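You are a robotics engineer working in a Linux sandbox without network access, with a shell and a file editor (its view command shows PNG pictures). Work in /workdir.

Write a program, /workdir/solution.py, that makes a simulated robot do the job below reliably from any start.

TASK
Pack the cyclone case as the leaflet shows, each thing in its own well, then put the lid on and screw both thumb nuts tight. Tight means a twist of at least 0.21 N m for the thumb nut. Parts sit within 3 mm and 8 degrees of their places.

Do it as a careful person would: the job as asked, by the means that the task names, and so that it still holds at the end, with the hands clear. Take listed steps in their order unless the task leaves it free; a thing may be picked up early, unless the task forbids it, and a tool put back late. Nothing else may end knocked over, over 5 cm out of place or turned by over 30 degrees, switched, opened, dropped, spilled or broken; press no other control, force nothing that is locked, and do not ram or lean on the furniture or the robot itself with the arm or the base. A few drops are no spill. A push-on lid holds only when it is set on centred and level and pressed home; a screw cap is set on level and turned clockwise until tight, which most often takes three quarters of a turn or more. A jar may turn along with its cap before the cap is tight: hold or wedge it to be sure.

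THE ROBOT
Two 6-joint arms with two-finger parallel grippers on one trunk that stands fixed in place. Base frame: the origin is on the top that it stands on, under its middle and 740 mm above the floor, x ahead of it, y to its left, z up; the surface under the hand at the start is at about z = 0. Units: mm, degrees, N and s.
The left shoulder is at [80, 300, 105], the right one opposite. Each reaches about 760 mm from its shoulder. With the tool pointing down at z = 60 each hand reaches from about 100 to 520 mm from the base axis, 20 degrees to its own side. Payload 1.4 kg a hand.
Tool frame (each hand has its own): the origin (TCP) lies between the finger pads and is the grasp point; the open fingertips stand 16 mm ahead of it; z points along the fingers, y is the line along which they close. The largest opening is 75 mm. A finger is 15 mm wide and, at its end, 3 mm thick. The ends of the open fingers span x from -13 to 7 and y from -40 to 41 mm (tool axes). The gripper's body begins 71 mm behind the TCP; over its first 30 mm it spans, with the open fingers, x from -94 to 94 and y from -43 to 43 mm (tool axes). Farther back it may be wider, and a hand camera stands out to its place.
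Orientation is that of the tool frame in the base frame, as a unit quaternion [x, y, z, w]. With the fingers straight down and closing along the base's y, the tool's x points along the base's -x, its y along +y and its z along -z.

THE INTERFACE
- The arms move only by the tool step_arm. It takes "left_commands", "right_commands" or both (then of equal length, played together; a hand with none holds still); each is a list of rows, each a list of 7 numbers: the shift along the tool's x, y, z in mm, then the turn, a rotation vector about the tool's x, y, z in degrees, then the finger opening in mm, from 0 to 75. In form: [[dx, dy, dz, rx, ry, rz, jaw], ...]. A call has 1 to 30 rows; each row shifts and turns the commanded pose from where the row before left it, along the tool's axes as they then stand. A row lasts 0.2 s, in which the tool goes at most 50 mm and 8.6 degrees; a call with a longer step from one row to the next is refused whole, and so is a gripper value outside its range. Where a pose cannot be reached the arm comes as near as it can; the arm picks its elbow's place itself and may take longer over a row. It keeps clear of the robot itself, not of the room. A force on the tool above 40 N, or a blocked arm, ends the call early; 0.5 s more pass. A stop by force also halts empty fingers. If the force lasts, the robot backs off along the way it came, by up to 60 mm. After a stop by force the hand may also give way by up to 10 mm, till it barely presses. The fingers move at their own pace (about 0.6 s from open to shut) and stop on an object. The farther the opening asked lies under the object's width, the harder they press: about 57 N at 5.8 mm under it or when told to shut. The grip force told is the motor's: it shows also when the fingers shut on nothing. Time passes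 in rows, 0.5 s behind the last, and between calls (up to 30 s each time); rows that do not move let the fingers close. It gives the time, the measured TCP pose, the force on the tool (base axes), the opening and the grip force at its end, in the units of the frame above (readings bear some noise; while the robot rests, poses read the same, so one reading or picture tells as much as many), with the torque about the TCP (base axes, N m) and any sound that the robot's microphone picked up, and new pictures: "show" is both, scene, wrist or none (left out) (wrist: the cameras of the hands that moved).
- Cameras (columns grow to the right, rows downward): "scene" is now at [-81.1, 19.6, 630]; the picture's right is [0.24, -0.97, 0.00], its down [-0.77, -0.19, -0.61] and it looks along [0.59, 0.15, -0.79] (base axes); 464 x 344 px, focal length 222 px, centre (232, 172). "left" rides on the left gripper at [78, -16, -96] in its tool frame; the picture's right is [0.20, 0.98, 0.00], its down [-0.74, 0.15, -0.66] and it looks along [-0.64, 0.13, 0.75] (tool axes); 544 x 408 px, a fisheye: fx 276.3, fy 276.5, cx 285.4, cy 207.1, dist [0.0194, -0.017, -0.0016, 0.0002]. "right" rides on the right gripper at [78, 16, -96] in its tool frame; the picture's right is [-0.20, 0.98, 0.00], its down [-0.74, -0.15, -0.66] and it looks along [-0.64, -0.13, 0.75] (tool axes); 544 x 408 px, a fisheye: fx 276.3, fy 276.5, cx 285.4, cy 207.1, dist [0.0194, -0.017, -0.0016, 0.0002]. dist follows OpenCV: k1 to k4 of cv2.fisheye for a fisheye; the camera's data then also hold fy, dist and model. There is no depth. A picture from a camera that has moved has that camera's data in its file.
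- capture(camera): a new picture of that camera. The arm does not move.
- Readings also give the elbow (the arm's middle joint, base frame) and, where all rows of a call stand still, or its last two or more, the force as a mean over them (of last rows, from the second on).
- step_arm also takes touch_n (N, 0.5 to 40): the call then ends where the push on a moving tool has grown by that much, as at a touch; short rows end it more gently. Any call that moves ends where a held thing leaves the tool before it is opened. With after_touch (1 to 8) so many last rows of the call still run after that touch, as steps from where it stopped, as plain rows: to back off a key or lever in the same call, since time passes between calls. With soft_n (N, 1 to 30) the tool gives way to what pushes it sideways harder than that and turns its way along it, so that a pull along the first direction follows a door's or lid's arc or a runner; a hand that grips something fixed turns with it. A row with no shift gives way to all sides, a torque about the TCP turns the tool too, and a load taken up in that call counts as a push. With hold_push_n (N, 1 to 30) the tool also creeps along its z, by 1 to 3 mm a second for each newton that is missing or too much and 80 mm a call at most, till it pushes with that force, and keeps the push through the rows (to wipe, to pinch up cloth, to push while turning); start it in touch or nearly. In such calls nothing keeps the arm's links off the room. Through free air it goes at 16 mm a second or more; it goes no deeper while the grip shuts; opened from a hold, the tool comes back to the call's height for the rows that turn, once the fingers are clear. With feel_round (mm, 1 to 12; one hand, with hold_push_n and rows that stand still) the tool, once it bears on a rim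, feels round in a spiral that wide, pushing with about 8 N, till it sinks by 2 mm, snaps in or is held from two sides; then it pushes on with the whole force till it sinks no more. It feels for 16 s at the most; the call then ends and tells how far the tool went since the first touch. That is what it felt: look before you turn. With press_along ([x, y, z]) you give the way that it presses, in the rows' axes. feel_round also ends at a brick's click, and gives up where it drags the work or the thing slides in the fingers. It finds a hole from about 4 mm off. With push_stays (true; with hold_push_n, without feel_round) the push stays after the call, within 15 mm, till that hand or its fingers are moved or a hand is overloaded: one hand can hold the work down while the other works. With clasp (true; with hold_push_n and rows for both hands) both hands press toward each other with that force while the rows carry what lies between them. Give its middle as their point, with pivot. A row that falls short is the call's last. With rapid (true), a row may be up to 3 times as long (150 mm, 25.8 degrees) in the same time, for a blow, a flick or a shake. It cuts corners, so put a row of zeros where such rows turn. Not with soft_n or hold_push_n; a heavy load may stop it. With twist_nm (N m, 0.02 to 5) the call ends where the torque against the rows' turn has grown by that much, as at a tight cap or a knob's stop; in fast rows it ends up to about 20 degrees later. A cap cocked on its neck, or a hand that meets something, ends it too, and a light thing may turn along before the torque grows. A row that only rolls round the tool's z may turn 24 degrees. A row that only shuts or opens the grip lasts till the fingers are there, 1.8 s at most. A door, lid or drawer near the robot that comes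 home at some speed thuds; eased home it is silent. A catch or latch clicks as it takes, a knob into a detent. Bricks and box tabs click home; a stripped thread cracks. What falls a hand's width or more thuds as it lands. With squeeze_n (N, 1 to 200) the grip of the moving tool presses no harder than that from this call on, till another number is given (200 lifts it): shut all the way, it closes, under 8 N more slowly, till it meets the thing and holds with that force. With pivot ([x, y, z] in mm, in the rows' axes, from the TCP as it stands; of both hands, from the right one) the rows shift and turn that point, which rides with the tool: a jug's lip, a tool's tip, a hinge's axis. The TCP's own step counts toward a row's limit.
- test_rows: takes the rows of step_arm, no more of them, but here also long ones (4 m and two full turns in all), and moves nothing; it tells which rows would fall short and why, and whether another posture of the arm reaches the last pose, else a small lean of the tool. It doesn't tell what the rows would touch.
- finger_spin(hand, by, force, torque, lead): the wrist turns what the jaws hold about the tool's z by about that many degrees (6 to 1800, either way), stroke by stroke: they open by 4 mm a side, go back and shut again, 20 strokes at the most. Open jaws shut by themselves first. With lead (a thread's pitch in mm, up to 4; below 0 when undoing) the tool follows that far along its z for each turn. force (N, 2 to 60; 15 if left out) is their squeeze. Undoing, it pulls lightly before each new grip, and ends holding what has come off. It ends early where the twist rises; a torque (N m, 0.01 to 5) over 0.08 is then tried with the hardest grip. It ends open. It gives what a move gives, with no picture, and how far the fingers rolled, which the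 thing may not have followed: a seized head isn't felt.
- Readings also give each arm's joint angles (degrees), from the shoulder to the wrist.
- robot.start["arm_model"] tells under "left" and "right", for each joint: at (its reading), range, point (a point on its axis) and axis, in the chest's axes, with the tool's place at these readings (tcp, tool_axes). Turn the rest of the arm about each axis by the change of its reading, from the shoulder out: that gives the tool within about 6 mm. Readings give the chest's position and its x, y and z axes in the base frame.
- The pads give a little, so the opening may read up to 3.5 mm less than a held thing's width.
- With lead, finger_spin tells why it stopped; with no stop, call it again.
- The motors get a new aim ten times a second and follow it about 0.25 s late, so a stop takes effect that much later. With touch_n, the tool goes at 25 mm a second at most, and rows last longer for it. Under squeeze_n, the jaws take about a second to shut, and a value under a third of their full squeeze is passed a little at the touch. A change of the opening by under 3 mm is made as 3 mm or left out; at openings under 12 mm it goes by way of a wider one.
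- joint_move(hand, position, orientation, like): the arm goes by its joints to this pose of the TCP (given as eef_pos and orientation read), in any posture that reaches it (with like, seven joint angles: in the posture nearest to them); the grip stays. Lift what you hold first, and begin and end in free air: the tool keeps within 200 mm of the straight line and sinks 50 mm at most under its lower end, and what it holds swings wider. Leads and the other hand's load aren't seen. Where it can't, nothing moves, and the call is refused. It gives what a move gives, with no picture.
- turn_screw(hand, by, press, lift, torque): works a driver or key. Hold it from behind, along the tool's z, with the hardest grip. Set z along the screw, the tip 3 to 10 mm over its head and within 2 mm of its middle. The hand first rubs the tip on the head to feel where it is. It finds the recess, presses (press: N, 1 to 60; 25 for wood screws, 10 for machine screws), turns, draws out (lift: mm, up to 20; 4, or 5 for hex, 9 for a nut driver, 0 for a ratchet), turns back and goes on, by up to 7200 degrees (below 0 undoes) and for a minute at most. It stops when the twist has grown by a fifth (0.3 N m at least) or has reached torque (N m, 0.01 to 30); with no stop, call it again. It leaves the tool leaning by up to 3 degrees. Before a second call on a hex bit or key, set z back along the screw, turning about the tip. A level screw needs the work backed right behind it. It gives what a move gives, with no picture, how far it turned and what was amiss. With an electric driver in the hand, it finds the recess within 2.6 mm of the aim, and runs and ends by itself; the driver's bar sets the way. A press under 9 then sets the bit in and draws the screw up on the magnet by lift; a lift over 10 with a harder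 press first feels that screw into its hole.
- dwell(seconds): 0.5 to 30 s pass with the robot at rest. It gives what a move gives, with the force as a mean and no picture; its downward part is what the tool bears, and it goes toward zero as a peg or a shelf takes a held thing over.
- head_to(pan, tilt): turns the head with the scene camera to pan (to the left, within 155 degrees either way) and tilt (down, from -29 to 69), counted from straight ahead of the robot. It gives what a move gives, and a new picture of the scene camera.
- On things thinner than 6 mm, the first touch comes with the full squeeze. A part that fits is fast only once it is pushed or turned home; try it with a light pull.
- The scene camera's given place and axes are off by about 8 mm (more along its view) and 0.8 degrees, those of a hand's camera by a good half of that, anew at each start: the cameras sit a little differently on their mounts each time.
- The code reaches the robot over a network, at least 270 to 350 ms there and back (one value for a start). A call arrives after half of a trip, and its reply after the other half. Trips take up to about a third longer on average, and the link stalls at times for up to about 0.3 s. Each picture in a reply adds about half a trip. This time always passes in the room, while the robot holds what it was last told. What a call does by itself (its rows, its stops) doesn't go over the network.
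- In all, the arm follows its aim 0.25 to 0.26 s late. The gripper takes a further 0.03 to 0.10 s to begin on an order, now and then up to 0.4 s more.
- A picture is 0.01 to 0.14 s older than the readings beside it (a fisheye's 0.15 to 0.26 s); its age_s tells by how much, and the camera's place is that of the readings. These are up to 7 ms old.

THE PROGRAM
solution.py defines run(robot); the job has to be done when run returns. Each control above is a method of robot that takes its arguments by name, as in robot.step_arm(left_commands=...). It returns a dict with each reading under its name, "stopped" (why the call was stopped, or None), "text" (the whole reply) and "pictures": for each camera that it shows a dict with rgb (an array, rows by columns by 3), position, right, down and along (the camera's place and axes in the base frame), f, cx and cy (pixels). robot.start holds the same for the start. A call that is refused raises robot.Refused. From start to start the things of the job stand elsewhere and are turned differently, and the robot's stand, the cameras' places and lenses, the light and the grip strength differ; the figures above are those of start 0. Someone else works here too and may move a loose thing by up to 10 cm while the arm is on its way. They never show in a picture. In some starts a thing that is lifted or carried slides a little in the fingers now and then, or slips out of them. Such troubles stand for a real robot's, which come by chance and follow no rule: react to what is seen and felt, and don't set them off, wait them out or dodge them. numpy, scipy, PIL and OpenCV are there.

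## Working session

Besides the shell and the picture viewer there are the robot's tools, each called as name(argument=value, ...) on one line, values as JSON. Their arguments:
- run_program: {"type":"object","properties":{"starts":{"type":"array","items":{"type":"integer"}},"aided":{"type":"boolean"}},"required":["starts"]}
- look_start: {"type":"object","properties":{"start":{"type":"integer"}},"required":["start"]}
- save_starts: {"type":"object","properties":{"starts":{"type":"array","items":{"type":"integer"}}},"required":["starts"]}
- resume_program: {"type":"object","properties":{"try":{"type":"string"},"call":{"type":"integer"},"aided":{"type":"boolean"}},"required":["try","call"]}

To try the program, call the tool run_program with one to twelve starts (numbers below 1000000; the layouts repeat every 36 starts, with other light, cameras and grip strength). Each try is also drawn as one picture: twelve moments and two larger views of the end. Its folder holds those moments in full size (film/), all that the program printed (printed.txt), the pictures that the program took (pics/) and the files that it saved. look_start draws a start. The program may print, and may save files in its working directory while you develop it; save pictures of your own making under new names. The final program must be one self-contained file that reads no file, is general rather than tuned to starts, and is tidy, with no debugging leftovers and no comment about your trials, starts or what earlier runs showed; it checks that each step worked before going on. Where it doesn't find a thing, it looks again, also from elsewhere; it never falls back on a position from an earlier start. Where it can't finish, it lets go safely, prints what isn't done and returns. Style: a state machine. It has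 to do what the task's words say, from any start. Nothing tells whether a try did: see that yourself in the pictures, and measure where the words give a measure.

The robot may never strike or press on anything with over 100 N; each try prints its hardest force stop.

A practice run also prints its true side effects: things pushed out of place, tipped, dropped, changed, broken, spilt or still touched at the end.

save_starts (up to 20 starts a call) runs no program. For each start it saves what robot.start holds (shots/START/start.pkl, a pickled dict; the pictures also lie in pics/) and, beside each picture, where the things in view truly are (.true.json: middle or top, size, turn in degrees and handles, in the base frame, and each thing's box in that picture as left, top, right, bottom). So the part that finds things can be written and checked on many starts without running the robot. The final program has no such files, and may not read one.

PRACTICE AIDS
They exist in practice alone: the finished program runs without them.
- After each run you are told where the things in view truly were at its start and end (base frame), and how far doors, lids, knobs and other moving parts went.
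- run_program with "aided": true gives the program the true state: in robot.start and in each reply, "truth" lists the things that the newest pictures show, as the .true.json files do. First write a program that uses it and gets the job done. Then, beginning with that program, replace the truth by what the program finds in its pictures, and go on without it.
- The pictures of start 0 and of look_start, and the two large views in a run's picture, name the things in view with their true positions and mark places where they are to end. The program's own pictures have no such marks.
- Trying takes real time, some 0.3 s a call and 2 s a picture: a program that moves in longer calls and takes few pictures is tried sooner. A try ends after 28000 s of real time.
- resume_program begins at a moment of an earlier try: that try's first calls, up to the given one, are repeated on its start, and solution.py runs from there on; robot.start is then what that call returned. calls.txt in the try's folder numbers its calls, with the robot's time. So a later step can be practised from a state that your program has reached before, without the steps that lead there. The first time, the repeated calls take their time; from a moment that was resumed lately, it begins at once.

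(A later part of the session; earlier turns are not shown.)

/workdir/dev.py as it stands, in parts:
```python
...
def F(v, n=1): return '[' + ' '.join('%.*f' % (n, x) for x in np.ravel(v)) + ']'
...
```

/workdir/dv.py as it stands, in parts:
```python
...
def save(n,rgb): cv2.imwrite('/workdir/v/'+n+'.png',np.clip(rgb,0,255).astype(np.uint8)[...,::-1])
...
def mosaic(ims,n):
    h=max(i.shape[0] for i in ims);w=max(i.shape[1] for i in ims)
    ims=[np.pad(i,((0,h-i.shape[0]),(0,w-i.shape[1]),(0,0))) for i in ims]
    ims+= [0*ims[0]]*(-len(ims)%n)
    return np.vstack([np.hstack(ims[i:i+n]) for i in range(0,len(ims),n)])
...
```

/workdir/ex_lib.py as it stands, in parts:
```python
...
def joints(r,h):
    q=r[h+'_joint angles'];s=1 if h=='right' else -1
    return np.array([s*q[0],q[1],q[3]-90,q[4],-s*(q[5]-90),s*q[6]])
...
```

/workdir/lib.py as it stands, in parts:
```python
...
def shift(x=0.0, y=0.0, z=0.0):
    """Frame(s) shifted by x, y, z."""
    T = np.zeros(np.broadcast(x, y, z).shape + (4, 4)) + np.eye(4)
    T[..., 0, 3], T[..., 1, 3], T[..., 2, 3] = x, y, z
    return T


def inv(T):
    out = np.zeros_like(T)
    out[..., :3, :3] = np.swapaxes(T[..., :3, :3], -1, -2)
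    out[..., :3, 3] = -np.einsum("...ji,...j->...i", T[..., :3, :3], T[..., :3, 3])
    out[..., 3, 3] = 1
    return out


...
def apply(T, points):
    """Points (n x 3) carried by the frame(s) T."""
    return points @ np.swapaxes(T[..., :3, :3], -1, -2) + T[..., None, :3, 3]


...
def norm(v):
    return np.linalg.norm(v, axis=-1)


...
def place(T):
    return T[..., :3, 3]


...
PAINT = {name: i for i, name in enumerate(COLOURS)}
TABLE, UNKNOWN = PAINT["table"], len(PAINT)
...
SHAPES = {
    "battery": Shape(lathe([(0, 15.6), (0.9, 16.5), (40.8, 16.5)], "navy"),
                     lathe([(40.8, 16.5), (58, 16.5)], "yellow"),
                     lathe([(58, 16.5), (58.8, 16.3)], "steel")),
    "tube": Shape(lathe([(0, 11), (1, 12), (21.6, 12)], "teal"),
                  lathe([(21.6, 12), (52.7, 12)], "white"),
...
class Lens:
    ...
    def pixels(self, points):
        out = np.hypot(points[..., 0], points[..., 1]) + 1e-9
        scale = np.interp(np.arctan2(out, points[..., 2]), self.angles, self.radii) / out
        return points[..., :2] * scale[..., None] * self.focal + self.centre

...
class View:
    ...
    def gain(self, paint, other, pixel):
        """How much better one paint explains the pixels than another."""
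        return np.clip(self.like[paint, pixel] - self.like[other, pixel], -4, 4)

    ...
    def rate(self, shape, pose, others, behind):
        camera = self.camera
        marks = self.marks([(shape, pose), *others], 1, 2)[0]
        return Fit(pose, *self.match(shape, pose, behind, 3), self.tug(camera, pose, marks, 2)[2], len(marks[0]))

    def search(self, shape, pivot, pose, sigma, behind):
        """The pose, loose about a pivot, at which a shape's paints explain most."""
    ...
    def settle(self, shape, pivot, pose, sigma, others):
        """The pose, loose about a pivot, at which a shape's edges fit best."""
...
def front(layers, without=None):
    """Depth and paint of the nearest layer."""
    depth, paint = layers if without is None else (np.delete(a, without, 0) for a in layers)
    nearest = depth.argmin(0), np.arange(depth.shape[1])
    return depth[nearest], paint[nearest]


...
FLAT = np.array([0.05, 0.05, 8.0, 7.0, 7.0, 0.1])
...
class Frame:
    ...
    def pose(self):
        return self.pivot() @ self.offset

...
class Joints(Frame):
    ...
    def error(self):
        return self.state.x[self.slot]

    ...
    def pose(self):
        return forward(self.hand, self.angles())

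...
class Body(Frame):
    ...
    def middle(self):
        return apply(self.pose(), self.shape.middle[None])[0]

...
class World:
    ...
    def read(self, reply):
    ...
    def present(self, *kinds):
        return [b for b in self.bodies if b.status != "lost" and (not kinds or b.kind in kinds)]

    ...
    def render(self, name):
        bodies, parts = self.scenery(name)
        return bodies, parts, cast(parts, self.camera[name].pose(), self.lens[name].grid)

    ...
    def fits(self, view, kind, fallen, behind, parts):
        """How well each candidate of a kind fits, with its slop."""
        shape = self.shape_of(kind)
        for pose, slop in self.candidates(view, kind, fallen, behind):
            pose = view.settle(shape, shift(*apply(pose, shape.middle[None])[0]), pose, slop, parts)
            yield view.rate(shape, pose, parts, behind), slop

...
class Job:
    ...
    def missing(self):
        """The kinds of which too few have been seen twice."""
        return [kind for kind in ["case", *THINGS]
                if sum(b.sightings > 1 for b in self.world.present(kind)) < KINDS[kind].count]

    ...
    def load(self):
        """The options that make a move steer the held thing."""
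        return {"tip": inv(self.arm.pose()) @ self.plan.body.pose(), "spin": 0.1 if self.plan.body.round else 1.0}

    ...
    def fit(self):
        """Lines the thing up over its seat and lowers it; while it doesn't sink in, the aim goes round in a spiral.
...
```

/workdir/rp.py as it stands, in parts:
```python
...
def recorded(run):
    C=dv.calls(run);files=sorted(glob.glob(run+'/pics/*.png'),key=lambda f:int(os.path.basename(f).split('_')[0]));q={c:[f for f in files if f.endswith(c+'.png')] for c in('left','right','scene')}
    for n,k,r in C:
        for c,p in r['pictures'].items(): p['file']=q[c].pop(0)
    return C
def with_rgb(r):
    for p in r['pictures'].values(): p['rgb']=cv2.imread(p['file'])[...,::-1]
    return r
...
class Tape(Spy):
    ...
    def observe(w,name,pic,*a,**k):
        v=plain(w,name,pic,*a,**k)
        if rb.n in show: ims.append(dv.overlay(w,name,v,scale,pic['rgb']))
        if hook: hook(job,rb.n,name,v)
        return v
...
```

run_program(starts=[31,58,60,62,63,64,65,66,67,68,69,72], aided=true)

```text
start 31: the program ran to its end; ended at 1824 s after 791 calls; force stops 0; side effects: none; picture: runs/036_start31/film.png
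truly, at the start (base frame, mm): cyclone case middle [368.0, 85.0, 51.0], turned -135.0 degrees; large battery middle [216.0, -210.0, 31.0], turned -35.0 degrees; large battery middle [213.0, 151.0, 31.0], turned -161.0 degrees; large battery middle [230.0, -18.0, 31.0], turned -135.0 degrees; large battery middle [100.0, -145.0, 31.0], turned -59.0 degrees; tablet tube middle [569.0, 105.0, 33.0], turned 143.0 degrees; antiseptic flask middle [535.0, 67.0, 33.0], turned 132.0 degrees; pocket radio middle [117.0, 31.0, 31.0], turned -41.0 degrees; pocket torch middle [166.0, 46.0, 15.0], turned -45.0 degrees; flat sardine tin middle [589.0, 216.0, 30.0], turned -121.0 degrees; flat sardine tin middle [225.0, -85.0, 30.0], turned -135.0 degrees; storm candle middle [453.0, 227.0, 29.0], turned -132.0 degrees; storm candle middle [436.0, -38.0, 29.0], turned -41.0 degrees; storm candle middle [359.0, 290.0, 29.0], turned -94.0 degrees; storm matchbox middle [165.0, -80.0, 27.0], turned -40.0 degrees; bandage roll middle [146.0, -248.0, 27.0], turned 4.0 degrees
truly, at the end (base frame, mm): cyclone case middle [367.0, 85.0, 51.0], turned -135.0 degrees; orange lid middle [368.0, 85.0, 77.0], turned -135.0 degrees; thumb nut middle [281.0, -1.0, 99.0], turned -45.0 degrees; thumb nut middle [454.0, 171.0, 99.0], turned -96.0 degrees
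The case is packed and closed.
packed 18 tight dict_values([np.int64(2470), np.int64(2470)]) setbacks 2 calls 791

start 58: the program ran to its end; ended at 1896 s after 800 calls; force stops 0; side effects: none; picture: runs/036_start58/film.png
truly, at the start (base frame, mm): cyclone case middle [403.0, 120.0, 51.0], turned -135.0 degrees; large battery middle [533.0, 54.0, 31.0], turned 55.0 degrees; large battery middle [225.0, 147.0, 31.0], turned 26.0 degrees; large battery middle [265.0, 18.0, 31.0], turned -135.0 degrees; large battery middle [185.0, -29.0, 31.0], turned -38.0 degrees; tablet tube middle [406.0, 314.0, 33.0], turned 106.0 degrees; antiseptic flask middle [536.0, 254.0, 33.0], turned -73.0 degrees; pocket radio middle [140.0, 71.0, 31.0], turned -56.0 degrees; pocket torch middle [202.0, 81.0, 15.0], turned -45.0 degrees; flat sardine tin middle [638.0, 218.0, 30.0], turned -17.0 degrees; flat sardine tin middle [226.0, -70.0, 30.0], turned -144.0 degrees; storm candle middle [776.0, 223.0, 29.0], turned 4.0 degrees; storm candle middle [492.0, 339.0, 29.0], turned 118.0 degrees; storm candle middle [585.0, 305.0, 29.0], turned -22.0 degrees; storm matchbox middle [88.0, -110.0, 27.0], turned -13.0 degrees; bandage roll middle [327.0, -53.0, 27.0], turned 21.0 degrees
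truly, at the end (base frame, mm): cyclone case middle [403.0, 120.0, 51.0], turned -135.0 degrees; orange lid middle [403.0, 120.0, 76.0], turned -135.0 degrees; thumb nut middle [317.0, 34.0, 99.0], turned 86.0 degrees; thumb nut middle [489.0, 207.0, 99.0], turned 105.0 degrees
The case is packed and closed.
packed 18 tight dict_values([np.int64(2280), np.int64(2240)]) setbacks 2 calls 800

start 60: the program ran to its end; ended at 1683 s after 718 calls; force stops 0; side effects: none; picture: runs/036_start60/film.png
truly, at the start (base frame, mm): cyclone case middle [403.0, 120.0, 51.0], turned -135.0 degrees; large battery middle [81.0, -107.0, 31.0], turned -159.0 degrees; large battery middle [223.0, 4.0, 31.0], turned -135.0 degrees; large battery middle [265.0, 18.0, 31.0], turned -135.0 degrees; large battery middle [219.0, -109.0, 31.0], turned -45.0 degrees; tablet tube middle [628.0, 167.0, 33.0], turned -11.0 degrees; antiseptic flask middle [544.0, 65.0, 33.0], turned 113.0 degrees; pocket radio middle [132.0, 74.0, 31.0], turned -51.0 degrees; pocket torch middle [202.0, 81.0, 15.0], turned -45.0 degrees; flat sardine tin middle [613.0, 232.0, 30.0], turned -140.0 degrees; flat sardine tin middle [271.0, -43.0, 30.0], turned -140.0 degrees; storm candle middle [675.0, 203.0, 29.0], turned 27.0 degrees; storm candle middle [482.0, 7.0, 29.0], turned -145.0 degrees; storm candle middle [399.0, 315.0, 29.0], turned -150.0 degrees; storm matchbox middle [235.0, 169.0, 27.0], turned 96.0 degrees; bandage roll middle [312.0, -81.0, 27.0], turned 39.0 degrees
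truly, at the end (base frame, mm): cyclone case middle [403.0, 120.0, 51.0], turned -135.0 degrees; orange lid middle [402.0, 120.0, 77.0], turned -135.0 degrees; thumb nut middle [316.0, 34.0, 99.0], turned -105.0 degrees; thumb nut middle [489.0, 207.0, 99.0], turned 107.0 degrees
The case is packed and closed.
packed 18 tight dict_values([np.int64(2280), np.int64(2240)]) setbacks 2 calls 718

start 62: the program ran to its end; ended at 1708 s after 732 calls; force stops 0; side effects: none; picture: runs/036_start62/film.png
truly, at the start (base frame, mm): cyclone case middle [403.0, 120.0, 51.0], turned -135.0 degrees; large battery middle [279.0, -81.0, 31.0], turned 135.0 degrees; large battery middle [220.0, -14.0, 31.0], turned -134.0 degrees; large battery middle [206.0, 146.0, 31.0], turned 143.0 degrees; large battery middle [150.0, -218.0, 31.0], turned -78.0 degrees; tablet tube middle [573.0, 96.0, 33.0], turned -33.0 degrees; antiseptic flask middle [553.0, 266.0, 33.0], turned -48.0 degrees; pocket radio middle [141.0, 51.0, 31.0], turned -45.0 degrees; pocket torch middle [183.0, 97.0, 15.0], turned -47.0 degrees; flat sardine tin middle [631.0, 197.0, 30.0], turned -134.0 degrees; flat sardine tin middle [265.0, -39.0, 30.0], turned -135.0 degrees; storm candle middle [712.0, 289.0, 29.0], turned -170.0 degrees; storm candle middle [389.0, 317.0, 29.0], turned -144.0 degrees; storm candle middle [457.0, 312.0, 29.0], turned -120.0 degrees; storm matchbox middle [383.0, -101.0, 27.0], turned 50.0 degrees; bandage roll middle [339.0, -65.0, 27.0], turned -156.0 degrees
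truly, at the end (base frame, mm): cyclone case middle [403.0, 120.0, 51.0], turned -135.0 degrees; orange lid middle [402.0, 120.0, 77.0], turned -135.0 degrees; thumb nut middle [489.0, 207.0, 99.0], turned 111.0 degrees; thumb nut middle [317.0, 34.0, 99.0], turned -142.0 degrees
The case is packed and closed.
packed 18 tight dict_values([np.int64(2280), np.int64(2250)]) setbacks 1 calls 732

start 63: the program ran to its end; ended at 433 s after 145 calls; force stops 0; side effects: none; picture: runs/036_start63/film.png
truly, at the start (base frame, mm): cyclone case middle [403.0, 120.0, 51.0], turned -135.0 degrees; large battery middle [279.0, -81.0, 31.0], turned 135.0 degrees; large battery middle [463.0, -11.0, 31.0], turned 146.0 degrees; large battery middle [257.0, 18.0, 31.0], turned -140.0 degrees; large battery middle [245.0, -173.0, 31.0], turned 126.0 degrees; tablet tube middle [538.0, 215.0, 33.0], turned -45.0 degrees; antiseptic flask middle [648.0, 184.0, 33.0], turned 163.0 degrees; pocket radio middle [159.0, -24.0, 31.0], turned -51.0 degrees; pocket torch middle [156.0, 89.0, 15.0], turned -50.0 degrees; flat sardine tin middle [606.0, 213.0, 30.0], turned -134.0 degrees; flat sardine tin middle [265.0, -39.0, 30.0], turned -135.0 degrees; storm candle middle [686.0, 262.0, 29.0], turned 104.0 degrees; storm candle middle [438.0, 322.0, 29.0], turned -133.0 degrees; storm candle middle [342.0, 275.0, 29.0], turned -36.0 degrees; storm matchbox middle [256.0, 172.0, 27.0], turned -30.0 degrees; bandage roll middle [364.0, -84.0, 27.0], turned 51.0 degrees
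truly, at the end (base frame, mm): cyclone case middle [403.0, 120.0, 51.0], turned -135.0 degrees; large battery middle [279.0, -81.0, 31.0], turned 135.0 degrees; large battery middle [463.0, -11.0, 31.0], turned 146.0 degrees; large battery middle [257.0, 18.0, 31.0], turned -140.0 degrees; large battery middle [245.0, -173.0, 31.0], turned 126.0 degrees; tablet tube middle [538.0, 215.0, 33.0], turned -45.0 degrees; antiseptic flask middle [648.0, 184.0, 33.0], turned 163.0 degrees; pocket radio middle [159.0, -24.0, 31.0], turned -51.0 degrees; pocket torch middle [156.0, 89.0, 15.0], turned -50.0 degrees; flat sardine tin middle [606.0, 213.0, 30.0], turned -134.0 degrees; flat sardine tin middle [265.0, -39.0, 30.0], turned -135.0 degrees; storm candle middle [686.0, 262.0, 29.0], turned 104.0 degrees; storm candle middle [438.0, 322.0, 29.0], turned -133.0 degrees; storm candle middle [342.0, 275.0, 29.0], turned -36.0 degrees; storm matchbox middle [256.0, 172.0, 27.0], turned -30.0 degrees; bandage roll middle [364.0, -84.0, 27.0], turned 51.0 degrees
Not done: battery, battery, battery, battery, flask, tube, torch, radio, tin, tin, candle, candle, candle, bandage, matchbox, lid, nut, nut
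packed 0 tight dict_values([]) setbacks 0 calls 145

start 64: the program ran to its end; ended at 1741 s after 770 calls; force stops 0; side effects: none; picture: runs/036_start64/film.png
truly, at the start (base frame, mm): cyclone case middle [403.0, 120.0, 51.0], turned -135.0 degrees; large battery middle [279.0, -81.0, 31.0], turned 135.0 degrees; large battery middle [209.0, -203.0, 31.0], turned -130.0 degrees; large battery middle [265.0, 18.0, 31.0], turned -135.0 degrees; large battery middle [166.0, -99.0, 31.0], turned -64.0 degrees; tablet tube middle [352.0, 276.0, 33.0], turned 12.0 degrees; antiseptic flask middle [730.0, 184.0, 33.0], turned -104.0 degrees; pocket radio middle [148.0, 22.0, 31.0], turned -31.0 degrees; pocket torch middle [180.0, 92.0, 15.0], turned -43.0 degrees; flat sardine tin middle [649.0, 259.0, 30.0], turned -130.0 degrees; flat sardine tin middle [265.0, -39.0, 30.0], turned -135.0 degrees; storm candle middle [625.0, 151.0, 29.0], turned 102.0 degrees; storm candle middle [449.0, 301.0, 29.0], turned -135.0 degrees; storm candle middle [417.0, 334.0, 29.0], turned -138.0 degrees; storm matchbox middle [230.0, 31.0, 27.0], turned -139.0 degrees; bandage roll middle [336.0, -53.0, 27.0], turned 45.0 degrees
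truly, at the end (base frame, mm): cyclone case middle [403.0, 121.0, 51.0], turned -135.0 degrees; orange lid middle [403.0, 121.0, 76.0], turned -135.0 degrees; thumb nut middle [316.0, 34.0, 99.0], turned -51.0 degrees; thumb nut middle [489.0, 207.0, 99.0], turned -61.0 degrees
The case is packed and closed.
packed 18 tight dict_values([np.int64(2280), np.int64(2240)]) setbacks 1 calls 770

start 65: the program ran to its end; ended at 1568 s after 641 calls; force stops 0; side effects: none; picture: runs/036_start65/film.png
truly, at the start (base frame, mm): cyclone case middle [368.0, 156.0, 51.0], turned -135.0 degrees; large battery middle [271.0, -24.0, 31.0], turned 136.0 degrees; large battery middle [94.0, -46.0, 31.0], turned 61.0 degrees; large battery middle [230.0, 53.0, 31.0], turned -135.0 degrees; large battery middle [196.0, -180.0, 31.0], turned 51.0 degrees; tablet tube middle [488.0, 279.0, 33.0], turned -28.0 degrees; antiseptic flask middle [403.0, 363.0, 33.0], turned -47.0 degrees; pocket radio middle [109.0, 70.0, 31.0], turned -44.0 degrees; pocket torch middle [158.0, 100.0, 15.0], turned -44.0 degrees; flat sardine tin middle [569.0, 251.0, 30.0], turned -135.0 degrees; flat sardine tin middle [230.0, -4.0, 30.0], turned -135.0 degrees; storm candle middle [587.0, 205.0, 29.0], turned -133.0 degrees; storm candle middle [677.0, 231.0, 29.0], turned -105.0 degrees; storm candle middle [307.0, 316.0, 29.0], turned -100.0 degrees; storm matchbox middle [199.0, 186.0, 27.0], turned 44.0 degrees; bandage roll middle [330.0, -71.0, 27.0], turned -25.0 degrees
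truly, at the end (base frame, mm): cyclone case middle [368.0, 156.0, 51.0], turned -135.0 degrees; orange lid middle [368.0, 155.0, 77.0], turned -135.0 degrees; thumb nut middle [454.0, 242.0, 99.0], turned -164.0 degrees; thumb nut middle [281.0, 69.0, 99.0], turned 135.0 degrees
The case is packed and closed.
packed 18 tight dict_values([np.int64(2280), np.int64(2280)]) setbacks 1 calls 641

start 66: the program ran to its end; ended at 1657 s after 713 calls; force stops 0; side effects: none; picture: runs/036_start66/film.png
truly, at the start (base frame, mm): cyclone case middle [350.0, 20.0, 51.0], turned -90.0 degrees; large battery middle [469.0, -360.0, 31.0], turned -140.0 degrees; large battery middle [486.0, -149.0, 31.0], turned 149.0 degrees; large battery middle [325.0, -150.0, 31.0], turned -90.0 degrees; large battery middle [348.0, -345.0, 31.0], turned -57.0 degrees; tablet tube middle [292.0, 225.0, 33.0], turned -152.0 degrees; antiseptic flask middle [206.0, 81.0, 33.0], turned -19.0 degrees; pocket radio middle [241.0, -241.0, 31.0], turned -11.0 degrees; pocket torch middle [223.0, -178.0, 15.0], turned -9.0 degrees; flat sardine tin middle [510.0, 262.0, 30.0], turned -93.0 degrees; flat sardine tin middle [377.0, -217.0, 30.0], turned -92.0 degrees; storm candle middle [497.0, 361.0, 29.0], turned 97.0 degrees; storm candle middle [450.0, 259.0, 29.0], turned 120.0 degrees; storm candle middle [212.0, 185.0, 29.0], turned -6.0 degrees; storm matchbox middle [199.0, -79.0, 27.0], turned -25.0 degrees; bandage roll middle [487.0, -82.0, 27.0], turned 87.0 degrees
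truly, at the end (base frame, mm): cyclone case middle [350.0, 20.0, 51.0], turned -90.0 degrees; orange lid middle [349.0, 19.0, 76.0], turned -90.0 degrees; thumb nut middle [350.0, -102.0, 99.0], turned 33.0 degrees; thumb nut middle [350.0, 142.0, 99.0], turned 13.0 degrees
The case is packed and closed.
packed 18 tight dict_values([np.int64(2280), np.int64(2280)]) setbacks 3 calls 713

start 67: the program ran to its end; ended at 1636 s after 692 calls; force stops 1, the hardest at 40 N; side effects: none; picture: runs/036_start67/film.png
truly, at the start (base frame, mm): cyclone case middle [368.0, 85.0, 51.0], turned -135.0 degrees; large battery middle [216.0, -210.0, 31.0], turned -35.0 degrees; large battery middle [213.0, 151.0, 31.0], turned -161.0 degrees; large battery middle [230.0, -18.0, 31.0], turned -135.0 degrees; large battery middle [100.0, -145.0, 31.0], turned -59.0 degrees; tablet tube middle [569.0, 105.0, 33.0], turned 143.0 degrees; antiseptic flask middle [535.0, 67.0, 33.0], turned 132.0 degrees; pocket radio middle [117.0, 31.0, 31.0], turned -41.0 degrees; pocket torch middle [166.0, 46.0, 15.0], turned -45.0 degrees; flat sardine tin middle [589.0, 216.0, 30.0], turned -121.0 degrees; flat sardine tin middle [225.0, -85.0, 30.0], turned -135.0 degrees; storm candle middle [453.0, 227.0, 29.0], turned -132.0 degrees; storm candle middle [436.0, -38.0, 29.0], turned -41.0 degrees; storm candle middle [359.0, 290.0, 29.0], turned -94.0 degrees; storm matchbox middle [165.0, -80.0, 27.0], turned -40.0 degrees; bandage roll middle [146.0, -248.0, 27.0], turned 4.0 degrees
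truly, at the end (base frame, mm): cyclone case middle [368.0, 85.0, 51.0], turned -135.0 degrees; orange lid middle [368.0, 85.0, 77.0], turned -135.0 degrees; thumb nut middle [454.0, 171.0, 99.0], turned -18.0 degrees; thumb nut middle [281.0, -1.0, 99.0], turned -87.0 degrees
The case is packed and closed.
packed 18 tight dict_values([np.int64(2280), np.int64(2280)]) setbacks 3 calls 692

start 68: the program ran to its end; ended at 1727 s after 697 calls; force stops 0; side effects: none; picture: runs/036_start68/film.png
truly, at the start (base frame, mm): cyclone case middle [350.0, 20.0, 51.0], turned -90.0 degrees; large battery middle [405.0, -210.0, 31.0], turned -180.0 degrees; large battery middle [375.0, -356.0, 31.0], turned 57.0 degrees; large battery middle [325.0, -150.0, 31.0], turned -90.0 degrees; large battery middle [367.0, -279.0, 31.0], turned 13.0 degrees; tablet tube middle [488.0, 13.0, 33.0], turned 142.0 degrees; antiseptic flask middle [432.0, 312.0, 33.0], turned -18.0 degrees; pocket radio middle [201.0, -210.0, 31.0], turned 27.0 degrees; pocket torch middle [195.0, -81.0, 15.0], turned -59.0 degrees; flat sardine tin middle [528.0, 282.0, 30.0], turned 155.0 degrees; flat sardine tin middle [365.0, -190.0, 30.0], turned -90.0 degrees; storm candle middle [211.0, 132.0, 29.0], turned 98.0 degrees; storm candle middle [255.0, 180.0, 29.0], turned -90.0 degrees; storm candle middle [443.0, 209.0, 29.0], turned -150.0 degrees; storm matchbox middle [278.0, -211.0, 27.0], turned -104.0 degrees; bandage roll middle [425.0, -150.0, 27.0], turned 90.0 degrees
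truly, at the end (base frame, mm): cyclone case middle [350.0, 20.0, 51.0], turned -90.0 degrees; orange lid middle [350.0, 20.0, 76.0], turned -90.0 degrees; thumb nut middle [350.0, -102.0, 99.0], turned -35.0 degrees; thumb nut middle [350.0, 142.0, 99.0], turned 127.0 degrees
The case is packed and closed.
packed 18 tight dict_values([np.int64(2280), np.int64(2280)]) setbacks 0 calls 697

start 69: the program ran to its end; ended at 1729 s after 763 calls; force stops 0; side effects: none; picture: runs/036_start69/film.png
truly, at the start (base frame, mm): cyclone case middle [403.0, 120.0, 51.0], turned -135.0 degrees; large battery middle [154.0, -115.0, 31.0], turned -142.0 degrees; large battery middle [193.0, -30.0, 31.0], turned -118.0 degrees; large battery middle [263.0, 17.0, 31.0], turned -139.0 degrees; large battery middle [177.0, -182.0, 31.0], turned -34.0 degrees; tablet tube middle [526.0, 49.0, 33.0], turned 109.0 degrees; antiseptic flask middle [541.0, 255.0, 33.0], turned -48.0 degrees; pocket radio middle [149.0, 56.0, 31.0], turned -31.0 degrees; pocket torch middle [202.0, 81.0, 15.0], turned -45.0 degrees; flat sardine tin middle [636.0, 230.0, 30.0], turned -14.0 degrees; flat sardine tin middle [245.0, -64.0, 30.0], turned -137.0 degrees; storm candle middle [223.0, 141.0, 29.0], turned -28.0 degrees; storm candle middle [429.0, 332.0, 29.0], turned -127.0 degrees; storm candle middle [550.0, 322.0, 29.0], turned -44.0 degrees; storm matchbox middle [351.0, -87.0, 27.0], turned 109.0 degrees; bandage roll middle [585.0, 112.0, 27.0], turned 43.0 degrees
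truly, at the end (base frame, mm): cyclone case middle [403.0, 120.0, 51.0], turned -135.0 degrees; orange lid middle [403.0, 122.0, 76.0], turned -135.0 degrees; thumb nut middle [489.0, 207.0, 99.0], turned -57.0 degrees; thumb nut middle [317.0, 34.0, 99.0], turned -109.0 degrees
The case is packed and closed.
packed 18 tight dict_values([np.int64(2280), np.int64(2240)]) setbacks 1 calls 763

start 72: the program ran to its end; ended at 1739 s after 721 calls; force stops 0; side effects: none; picture: runs/036_start72/film.png
truly, at the start (base frame, mm): cyclone case middle [403.0, 120.0, 51.0], turned -135.0 degrees; large battery middle [279.0, -81.0, 31.0], turned 135.0 degrees; large battery middle [196.0, -35.0, 31.0], turned -144.0 degrees; large battery middle [261.0, 18.0, 31.0], turned -132.0 degrees; large battery middle [345.0, -64.0, 31.0], turned -47.0 degrees; tablet tube middle [534.0, 227.0, 33.0], turned -45.0 degrees; antiseptic flask middle [503.0, 257.0, 33.0], turned -42.0 degrees; pocket radio middle [130.0, 64.0, 31.0], turned -65.0 degrees; pocket torch middle [202.0, 81.0, 15.0], turned -45.0 degrees; flat sardine tin middle [618.0, 190.0, 30.0], turned 102.0 degrees; flat sardine tin middle [265.0, -39.0, 30.0], turned -135.0 degrees; storm candle middle [690.0, 303.0, 29.0], turned 100.0 degrees; storm candle middle [458.0, 328.0, 29.0], turned -147.0 degrees; storm candle middle [403.0, 305.0, 29.0], turned -47.0 degrees; storm matchbox middle [265.0, -127.0, 27.0], turned -45.0 degrees; bandage roll middle [416.0, -59.0, 27.0], turned 132.0 degrees
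truly, at the end (base frame, mm): cyclone case middle [403.0, 120.0, 51.0], turned -135.0 degrees; orange lid middle [403.0, 120.0, 77.0], turned -135.0 degrees; thumb nut middle [490.0, 206.0, 99.0], turned -127.0 degrees; thumb nut middle [317.0, 34.0, 99.0], turned -114.0 degrees
The case is packed and closed.
packed 18 tight dict_values([np.int64(2280), np.int64(2240)]) setbacks 0 calls 721
```

```bash
cd /workdir; cut -c1-260 runs/036_start63/log.txt | head -90
```

```text
[0 0] find_case > calibrate  cpu 1
[5 13]    look  +tube[550 215 33] +torch[167 88 14] +radio[171 -25 32] +candle[354 275 28] +lid[532 448 42] +matchbox[268 171 27]
[10 29]    look  +tin[273 -41 30] +candle[449 320 28] +battery[471 -14 29] +tin[616 209 30] +battery[251 -175 29] +battery[265 17 29]
[10 29] calibrate > survey  cpu 4
[12 33]    look  +bandage[371 -86 26] +battery[286 -83 29] +nut[127 -158 11]
[12 33] survey > survey  cpu 1
[14 37]    look  +nut[299 -140 11]
[14 37] survey > survey  cpu 1
[16 42]    look 
[16 42] survey > survey  cpu 1
[19 52]    look  +candle[940 69 28]
[19 52] survey > survey  cpu 1
[21 56]    look 
[21 56] survey > survey  cpu 0
[23 60]    look 
[23 60] survey > survey  cpu 0
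[25 64]    look 
[25 64] survey > survey  cpu 0
[27 68]    look 
[27 68] survey > survey  cpu 0
[29 76]    look 
[29 76] survey > survey  cpu 1
[31 82]    look  +flask[657 178 32]
[31 82] survey > survey  cpu 1
[33 88]    look 
[33 88] survey > survey  cpu 0
[35 95]    look 
[35 95] survey > survey  cpu 1
[37 103]    look 
[37 103] survey > survey  cpu 1
[40 115]    look 
[40 115] survey > survey  cpu 1
[42 120]    look  +candle[-86 -256 28]
[42 120] survey > survey  cpu 1
[46 137]    look  -candle
[46 137] survey > survey  cpu 1
[48 145]    look 
[48 145] survey > survey  cpu 1
[50 152]    look  +flask[657 175 32]
[50 152] survey > survey  cpu 1
[52 156]    look 
[52 156] survey > survey  cpu 1
[54 161]    look 
[54 161] survey > survey  cpu 0
[56 167]    look 
[56 167] survey > survey  cpu 0
[58 170]    look 
[58 170] survey > survey  cpu 0
[60 175]    look 
[60 175] survey > survey  cpu 1
[62 184]    look  +candle[695 253 28]
[62 184] survey > survey  cpu 0
[64 190]    look  +flask[656 175 32]
[64 190] survey > survey  cpu 1
[66 196]    look 
[66 196] survey > survey  cpu 1
[68 201]    look 
[68 201] survey > survey  cpu 0
[70 206]    look 
[70 206] survey > survey  cpu 0
[74 221]    look 
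[74 221] survey > survey  cpu 1
[76 228]    look 
[76 228] survey > survey  cpu 1
[79 238]    look 
[79 238] survey > survey  cpu 0
[81 243]    look 
[81 243] survey > survey  cpu 1
[83 250]    look 
[83 250] survey > survey  cpu 0
[85 254]    look 
[85 254] survey > survey  cpu 0
[87 257]    look 
[87 257] survey > survey  cpu 0
[89 265]    look 
[89 265] survey > survey  cpu 0
[91 268]    look 
[91 268] survey > survey  cpu 0
[91 268] survey > survey  cpu 0
[93 274]    look 
[93 274] survey > survey  cpu 0
[95 278]    look 
[95 278] survey > survey  cpu 0
[97 284]    look  -bandage
[97 284] survey > survey  cpu 1
[100 298]    look  +bandage[367 -89 26]
[100 298] survey > survey  cpu 1
[102 304]    look  +candle[442 -200 15]
[102 304] survey > survey  cpu 1
[104 312]    look  -torch
```

```bash
cd /workdir; grep SETBACK runs/036_start*/log.txt | cut -c1-220; ls runs/036_start63 runs/036_start63/pics | head -40
```

```text
runs/036_start31/log.txt:[241 538] SETBACK fit Setback("the radio doesn't go into its seat")
runs/036_start31/log.txt:[498 1036] SETBACK approach Setback("the bandage doesn't show clearly")
runs/036_start58/log.txt:[224 509] SETBACK fit Setback("the radio doesn't go into its seat")
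runs/036_start58/log.txt:[280 609] SETBACK fit Setback("the radio doesn't go into its seat")
runs/036_start60/log.txt:[223 475] SETBACK fit Setback("the radio doesn't go into its seat")
runs/036_start60/log.txt:[610 1352] SETBACK approach Setback("the nut doesn't show clearly")
runs/036_start62/log.txt:[446 922] SETBACK fit Setback("the matchbox doesn't go into its seat")
runs/036_start64/log.txt:[626 1372] SETBACK approach Setback("the nut doesn't show clearly")
runs/036_start65/log.txt:[526 1219] SETBACK approach Setback("the nut doesn't show clearly")
runs/036_start66/log.txt:[138 302] SETBACK fit Setback("the battery doesn't go into its seat")
runs/036_start66/log.txt:[260 548] SETBACK sink Setback("the radio doesn't go down")
runs/036_start66/log.txt:[279 590] SETBACK sink Setback("the radio doesn't go down")
runs/036_start67/log.txt:[129 297] SETBACK approach Setback("the hand didn't get to the tube")
runs/036_start67/log.txt:[401 840] SETBACK approach Setback("the bandage doesn't show clearly")
runs/036_start69/log.txt:[477 965] SETBACK fit Setback("the bandage doesn't go into its seat")
runs/036_start63:
calls.pkl
calls.txt
ck_0000_calibrate.pkl
ck_0000_find_case.pkl
ck_0143_finish.pkl
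film
film.png
log.txt
pics
printed.txt
solution.py

runs/036_start63/pics:
000_left.json
000_left.png
000_right.json
000_right.png
000_scene.json
000_scene.png
004_left.json
004_left.png
006_left.json
006_left.png
012_right.json
012_right.png
014_right.json
014_right.png
017_right.json
017_right.png
019_right.json
019_right.png
022_right.json
022_right.png
026_left.json
026_left.png
029_left.json
029_left.png
032_left.json
032_left.png
```

```bash
cd /workdir; cut -c1-260 runs/036_start63/log.txt | tail -n +90 | grep -v "survey > survey" | head -40; cat near.py; cat rp.py | head -60
```

```text
[104 312]    look  -torch
[107 323]    look  +torch[161 87 14]
[109 328]    look 
[112 339]    look 
[115 352]    look 
[118 362]    look 
[120 368]    look 
[122 371]    look 
[124 376]    look 
[126 383]    look 
[128 388]    look 
[130 391]    look 
[132 394]    look 
[134 400]    look  +candle[695 251 28]
[137 411]    look 
[139 418]    look 
[141 423]    look 
[143 427]    look 
[143 427] survey > finish  cpu 0
[145 433] finish > None  cpu 0
"""python near.py RUN first last x y z : the nearest hand pictures of a point"""
import sys
a=sys.argv[1:];sys.argv=['x'];exec(open('rp.py').read())
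run=glob.glob('runs/'+a[0])[0];C=recorded(run);P=np.array(list(map(float,a[3:6])));out=[]
base=int(open(run+'/base.txt').read()) if os.path.exists(run+'/base.txt') else 0
for n,(name,k,r) in enumerate(C):
    if int(a[1])<=n+base<=int(a[2]):
        for c,p in r['pictures'].items():
            if c=='scene': continue
            T=shift(*p['position']);T[:3,:3]=np.array([p['right'],p['down'],p['along']]).T
            l=apply(inv(T),P[None]);L=Lens({**p,'rgb':np.zeros((408,544,3))});u=L.pixels(l)
            if L.inside(u,20)[0]: out.append((norm(l)[0],n+base,u[0],p['file']))
out.sort(key=lambda o:o[0]);ims=[]
for d,n,u,f in out[:12]:
    im=np.pad(cv2.imread(f)[...,::-1],((100,100),(100,100),(0,0)));x,y=np.int32(u)+100
    im=cv2.resize(dv.gam(im[y-80:y+80,x-80:x+80]),None,fx=2,fy=2,interpolation=cv2.INTER_CUBIC);cv2.putText(im,'%d d%.0f'%(n,d),(4,16),0,.55,(255,255,0),1);ims.append(im)
dv.save('o',dv.mosaic(ims,4))
"""python rp.py RUN first last [show,...]: feeds the recorded replies first+1..last to the checkpointed world (current code)."""
import os,sys
os.environ['OPENBLAS_NUM_THREADS']='1'
exec(open('/workdir/lib.py').read()+open('/workdir/spy.py').read()+open('/workdir/dev.py').read())
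import glob,dv
def log(*a): print(*a)
def recorded(run):
    C=dv.calls(run);files=sorted(glob.glob(run+'/pics/*.png'),key=lambda f:int(os.path.basename(f).split('_')[0]));q={c:[f for f in files if f.endswith(c+'.png')] for c in('left','right','scene')}
    for n,k,r in C:
        for c,p in r['pictures'].items(): p['file']=q[c].pop(0)
    return C
def with_rgb(r):
    for p in r['pictures'].values(): p['rgb']=cv2.imread(p['file'])[...,::-1]
    return r
class Out(Exception): pass
class Tape(Spy):
    class Refused(Exception): pass
    def __init__(s,run,n,last):
        s.C=recorded(run);s.base=int(open(run+'/base.txt').read()) if os.path.exists(run+'/base.txt') else 0
        s.n=n;s.end=last;s.torques=[];s.twisted=None;s.start=s.last=with_rgb(s.C[n-s.base][2]);s.truth=s.last.get('truth')
    def __getattr__(s,name):
        def call(**k):
            while True:
                s.n+=1
                if s.n>s.end or s.n-s.base>=len(s.C): raise Out
                n,kk,r=s.C[s.n-s.base]
                if 'show' in k and 'show' not in kk: s.job.world.read(r);continue
                if 'show' in kk and 'show' not in k: s.n-=1;r=s.last
                break
            s.last=with_rgb(r);s.truth=r.get('truth');return r
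        return call
def replay(run,first,last,show=(),scale=2,hook=None):
    ck=sorted(glob.glob(run+'/ck_%04d_*'%first),key=os.path.getmtime)[0] if first else None
    rb=Tape(run,first,last);job=load(ck,rb) if ck else Dev(rb);rb.job=job;ims=[];globals()['dump']=lambda *a:None
    plain=World.observe
    def observe(w,name,pic,*a,**k):
        v=plain(w,name,pic,*a,**k)
        if rb.n in show: ims.append(dv.overlay(w,name,v,scale,pic['rgb']))
        if hook: hook(job,rb.n,name,v)
        return v
    World.observe=observe
    try: job.run()
    except Out: pass
    World.observe=plain
    if ims: dv.save('o',dv.mosaic(ims,2 if scale>1 else 4))
    return job
if __name__=='__main__' and len(sys.argv)>3 and sys.argv[0]=='rp.py':
    replay(glob.glob('runs/'+sys.argv[1]+'*')[0],int(sys.argv[2]),int(sys.argv[3]),eval(sys.argv[4]+',') if len(sys.argv)>4 else (),int(sys.argv[5]) if len(sys.argv)>5 else 2)
```

View /workdir/runs/036_start63/film.png

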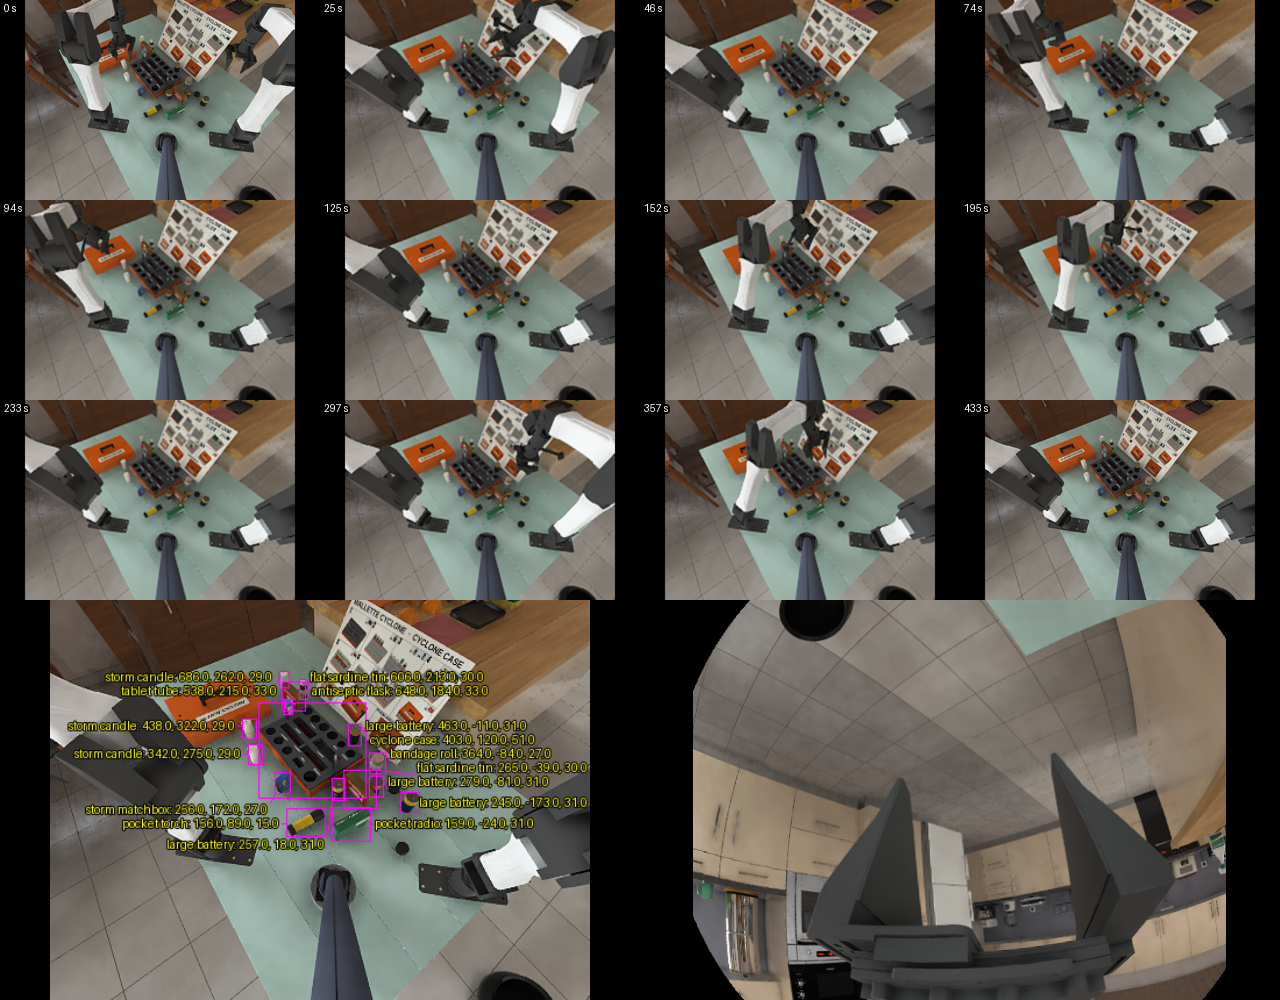

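```bash
cd /workdir; python near.py 036_start63 0 145 690 255 30; cat > /tmp/a.py <<'E'
import sys;sys.argv=['x'];exec(open('rp.py').read())
job=load('runs/036_start63/ck_0143_finish.pkl',None)
for b in job.world.bodies: print(b.kind,b.status,b.sightings,F(b.middle(),0))
print(job.round,len(job.eyes),job.missing())
print(F(job.world.joints['left'].error()),F(job.world.joints['right'].error()))
for e in job.eyes: print(F(e,0),end=' ')
E
python /tmp/a.py
```

```text
case loose 47 [409 115 51]
leaflet loose 1 [589 -62 133]
lid loose 41 [531 441 42]
radio loose 19 [162 -26 32]
tube loose 26 [545 207 33]
candle loose 20 [350 271 28]
matchbox loose 19 [263 169 27]
torch loose 2 [161 87 14]
candle loose 25 [447 316 28]
tin loose 16 [268 -42 30]
battery loose 15 [261 15 29]
battery loose 8 [245 -177 30]
battery loose 16 [467 -17 29]
tin loose 37 [614 204 30]
bandage loose 3 [366 -89 26]
battery loose 8 [281 -85 29]
nut loose 8 [121 -160 11]
nut loose 11 [295 -142 11]
candle lost 1 [695 252 28]
flask loose 5 [656 175 32]
1 60 ['candle']
[-0.8 0.0 -0.1 -2.0 0.1 -0.9] [-1.9 0.1 0.5 0.6 0.9 1.8]
[235 39 281] [311 -105 286] [203 -217 240] [560 111 279] [605 68 237] [597 334 259] [526 471 277] [423 337 252] [454 562 196] [432 188 159] [595 227 275] [340 459 159] [524 525 274] [132 173 278] [38 -92 270] [65 -127 285] [468 -19 265] [456 150 160] [494 315 167] [587 524 197] [387 494 157] [306 322 195] [343 618 195] [664 282 281] [491 181 165] [559 15 196] [569 404 279] [582 -4 223] [480 -160 284] [116 -10 195] [20 110 247] [-111 127 308] [287 206 276] [400 414 277] [483 601 265] [438 439 161] [336 254 161] [433 268 276] [357 35 194] [230 149 161] [366 -255 228] [145 -93 164] [429 -279 265] [134 267 196] [17 210 181] [-15 -235 196] [296 -51 161] [588 161 264] [487 248 162] [375 299 161]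 [457 614 196] [490 297 161] [450 454 160] [271 441 161] [266 385 161] [652 339 245] [618 387 227] [390 24 160] [469 -114 226] [224 25 275] 
```

View /workdir/v/o.png

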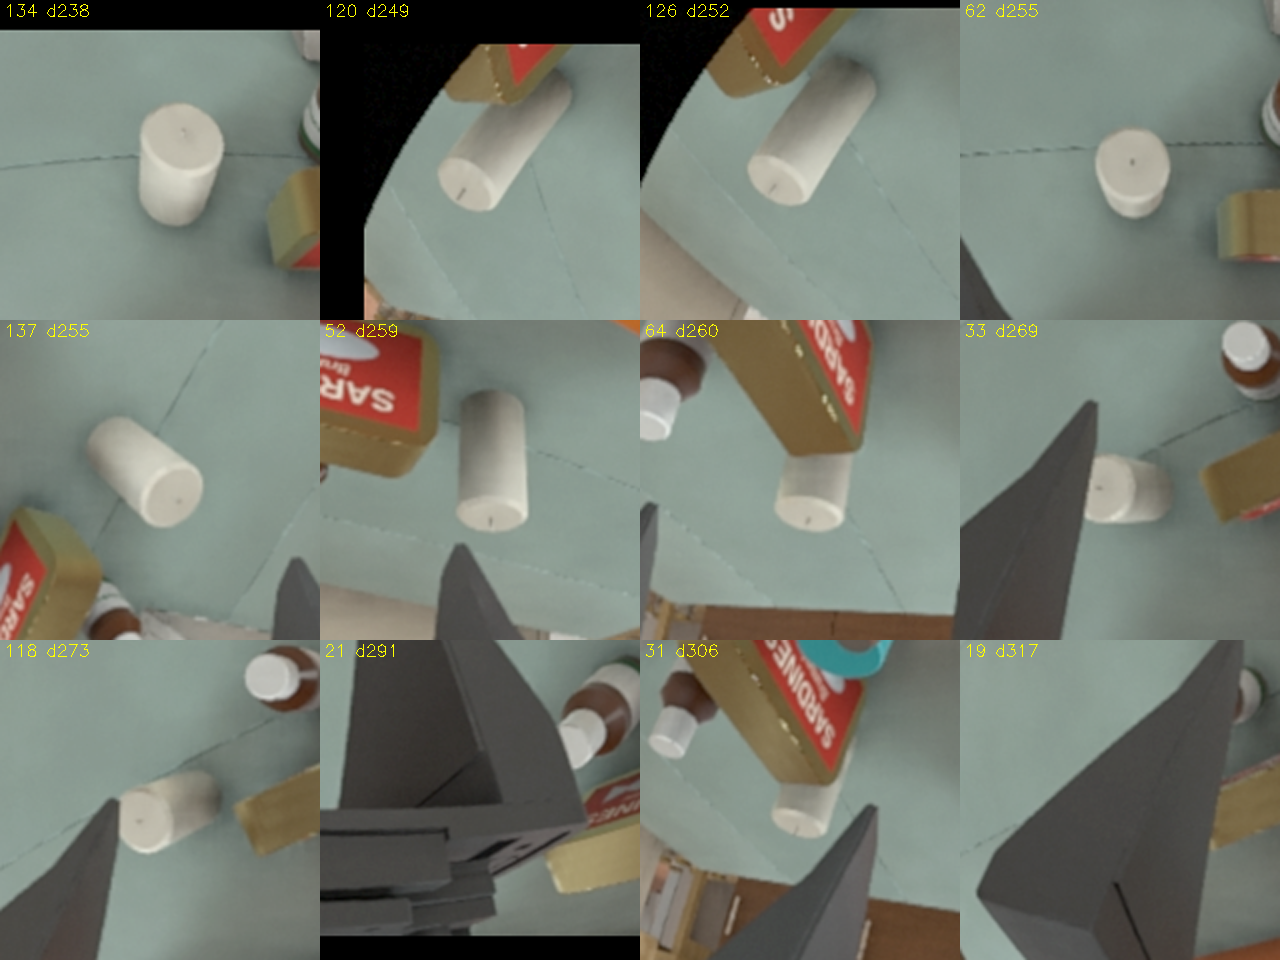

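```bash
cd /workdir; cat > /tmp/a.py <<'E'
import sys;sys.argv=['x'];exec(open('rp.py').read())
run='runs/036_start63'
C=recorded(run)
job=load(run+'/ck_0143_finish.pkl',None);w=job.world
print({k:l.white for k,l in w.lens.items()})
ims=[]
for n in (134,120,126,62,137,52,64,33,118):
    r=with_rgb(C[n][2]); w.read(r)
    name=[c for c in r['pictures']][0]
    cb=[b for b in w.bodies if b.kind=='candle' and b.status=='lost'][0]
    v=w.observe(name,r['pictures'][name])
    _,parts,layers=w.render(name);behind=front(layers)
    sh=SHAPES['candle'];pose=cb.pose()
    p=v.search(sh,shift(*cb.middle()),pose,FLAT*(1,1,0,1,1,1),behind)[0]
    p=v.settle(sh,shift(*cb.middle()),p,FLAT,parts);f=v.rate(sh,p,parts,behind)
    print(n,name,'col %.2f area %.0f sup %.0f/%d'%(f.gain/f.area,f.area,f.support,f.marks),f.good,f.fair,F(place(p),0),'|',[('%.2f %.0f/%d'%(g.gain/g.area,g.support,g.marks),F(place(g.pose),0)) for g,_ in w.fits(v,'candle',False,behind,parts) if norm(place(g.pose)-place(p))<30],
      '| others',['%.2f %.0f/%d'%(b.fit.gain/b.fit.area,b.fit.support,b.fit.marks) for b in w.present('candle') if b.fit])
    u=v.lens.pixels(apply(inv(v.camera),apply(p,sh.middle[None])))[0].astype(int)
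    g=v.gain(PAINT['wax'],TABLE,np.arange(544*408)).reshape(408,544)
    g=np.pad(np.uint8(np.repeat(((g+4)*31)[...,None],3,2)),((100,100),(100,100),(0,0)))[u[1]+50:u[1]+150,u[0]+50:u[0]+150]
    im=np.pad(np.uint8(v.rgb),((100,100),(100,100),(0,0)))[u[1]+50:u[1]+150,u[0]+50:u[0]+150]
    ims.append(cv2.resize(np.hstack([im,g]),None,fx=2,fy=2))
    print('   rgb',im[48:52,48:52].mean((0,1)),im[5:10,5:10].mean((0,1)))
dv.save('o',dv.mosaic(ims,3))
E
python /tmp/a.py 2>&1 | cut -c1-260
```

```text
{'scene': array([132.15, 146.4 , 135.6 ], dtype=float32), 'right': array([100.62, 116.77, 108.76], dtype=float32), 'left': array([111.73, 121.72, 109.92], dtype=float32)}
134 left col 1.14 area 1844 sup 25/37 True True [694 251 0] | [('1.15 22/36', '[694 251 -0]'), ('1.11 24/36', '[694 251 0]'), ('0.98 25/36', '[694 252 -0]'), ('0.88 10/36', '[697 246 0]')] | others []
   rgb [185.19 181.62 163.62] [103.64 122.12 111.96]
120 left col -0.05 area 1978 sup 16/30 False False [698 252 -0] | [('-0.13 16/30', '[698 252 -0]'), ('-0.11 19/27', '[697 252 -0]')] | others ['2.67 14/14']
   rgb [106.81 103.5   91.25] [0.08 0.04 0.08]
126 left col -1.16 area 2204 sup 16/43 False False [696 251 0] | [] | others []
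   rgb [110.5  108.19  96.44] [35.44 26.08 13.44]
62 left col 0.88 area 1195 sup 22/29 True True [694 252 0] | [('0.70 23/30', '[694 252 -0]')] | others []
   rgb [152.81 149.   132.5 ] [ 97.16 114.96 105.08]
137 left col 0.38 area 1925 sup 21/39 False True [695 251 0] | [('0.38 24/38', '[695 252 0]')] | others ['1.88 13/17']
   rgb [182.69 182.12 165.  ] [ 95.4  109.    98.56]
52 left col -1.03 area 2054 sup 12/44 False False [701 250 -0] | [] | others []
   rgb [122.81 121.62 108.31] [114.36  23.6   17.24]
64 left col 0.40 area 1332 sup 16/20 True True [696 252 0] | [('0.47 16/20', '[696 252 -0]')] | others []
   rgb [99.81 95.81 82.81] [91.32 89.6  69.8 ]
33 left col 1.12 area 606 sup 9/15 True True [715 258 0] | [] | others ['1.76 25/37']
   rgb [65.   62.94 56.  ] [100.12 117.64 107.48]
118 left col 1.38 area 1301 sup 9/28 False False [702 259 0] | [('1.57 11/26', '[702 257 0]')] | others ['1.55 33/37']
   rgb [168.19 163.12 144.88] [106.12 124.04 113.56]
```

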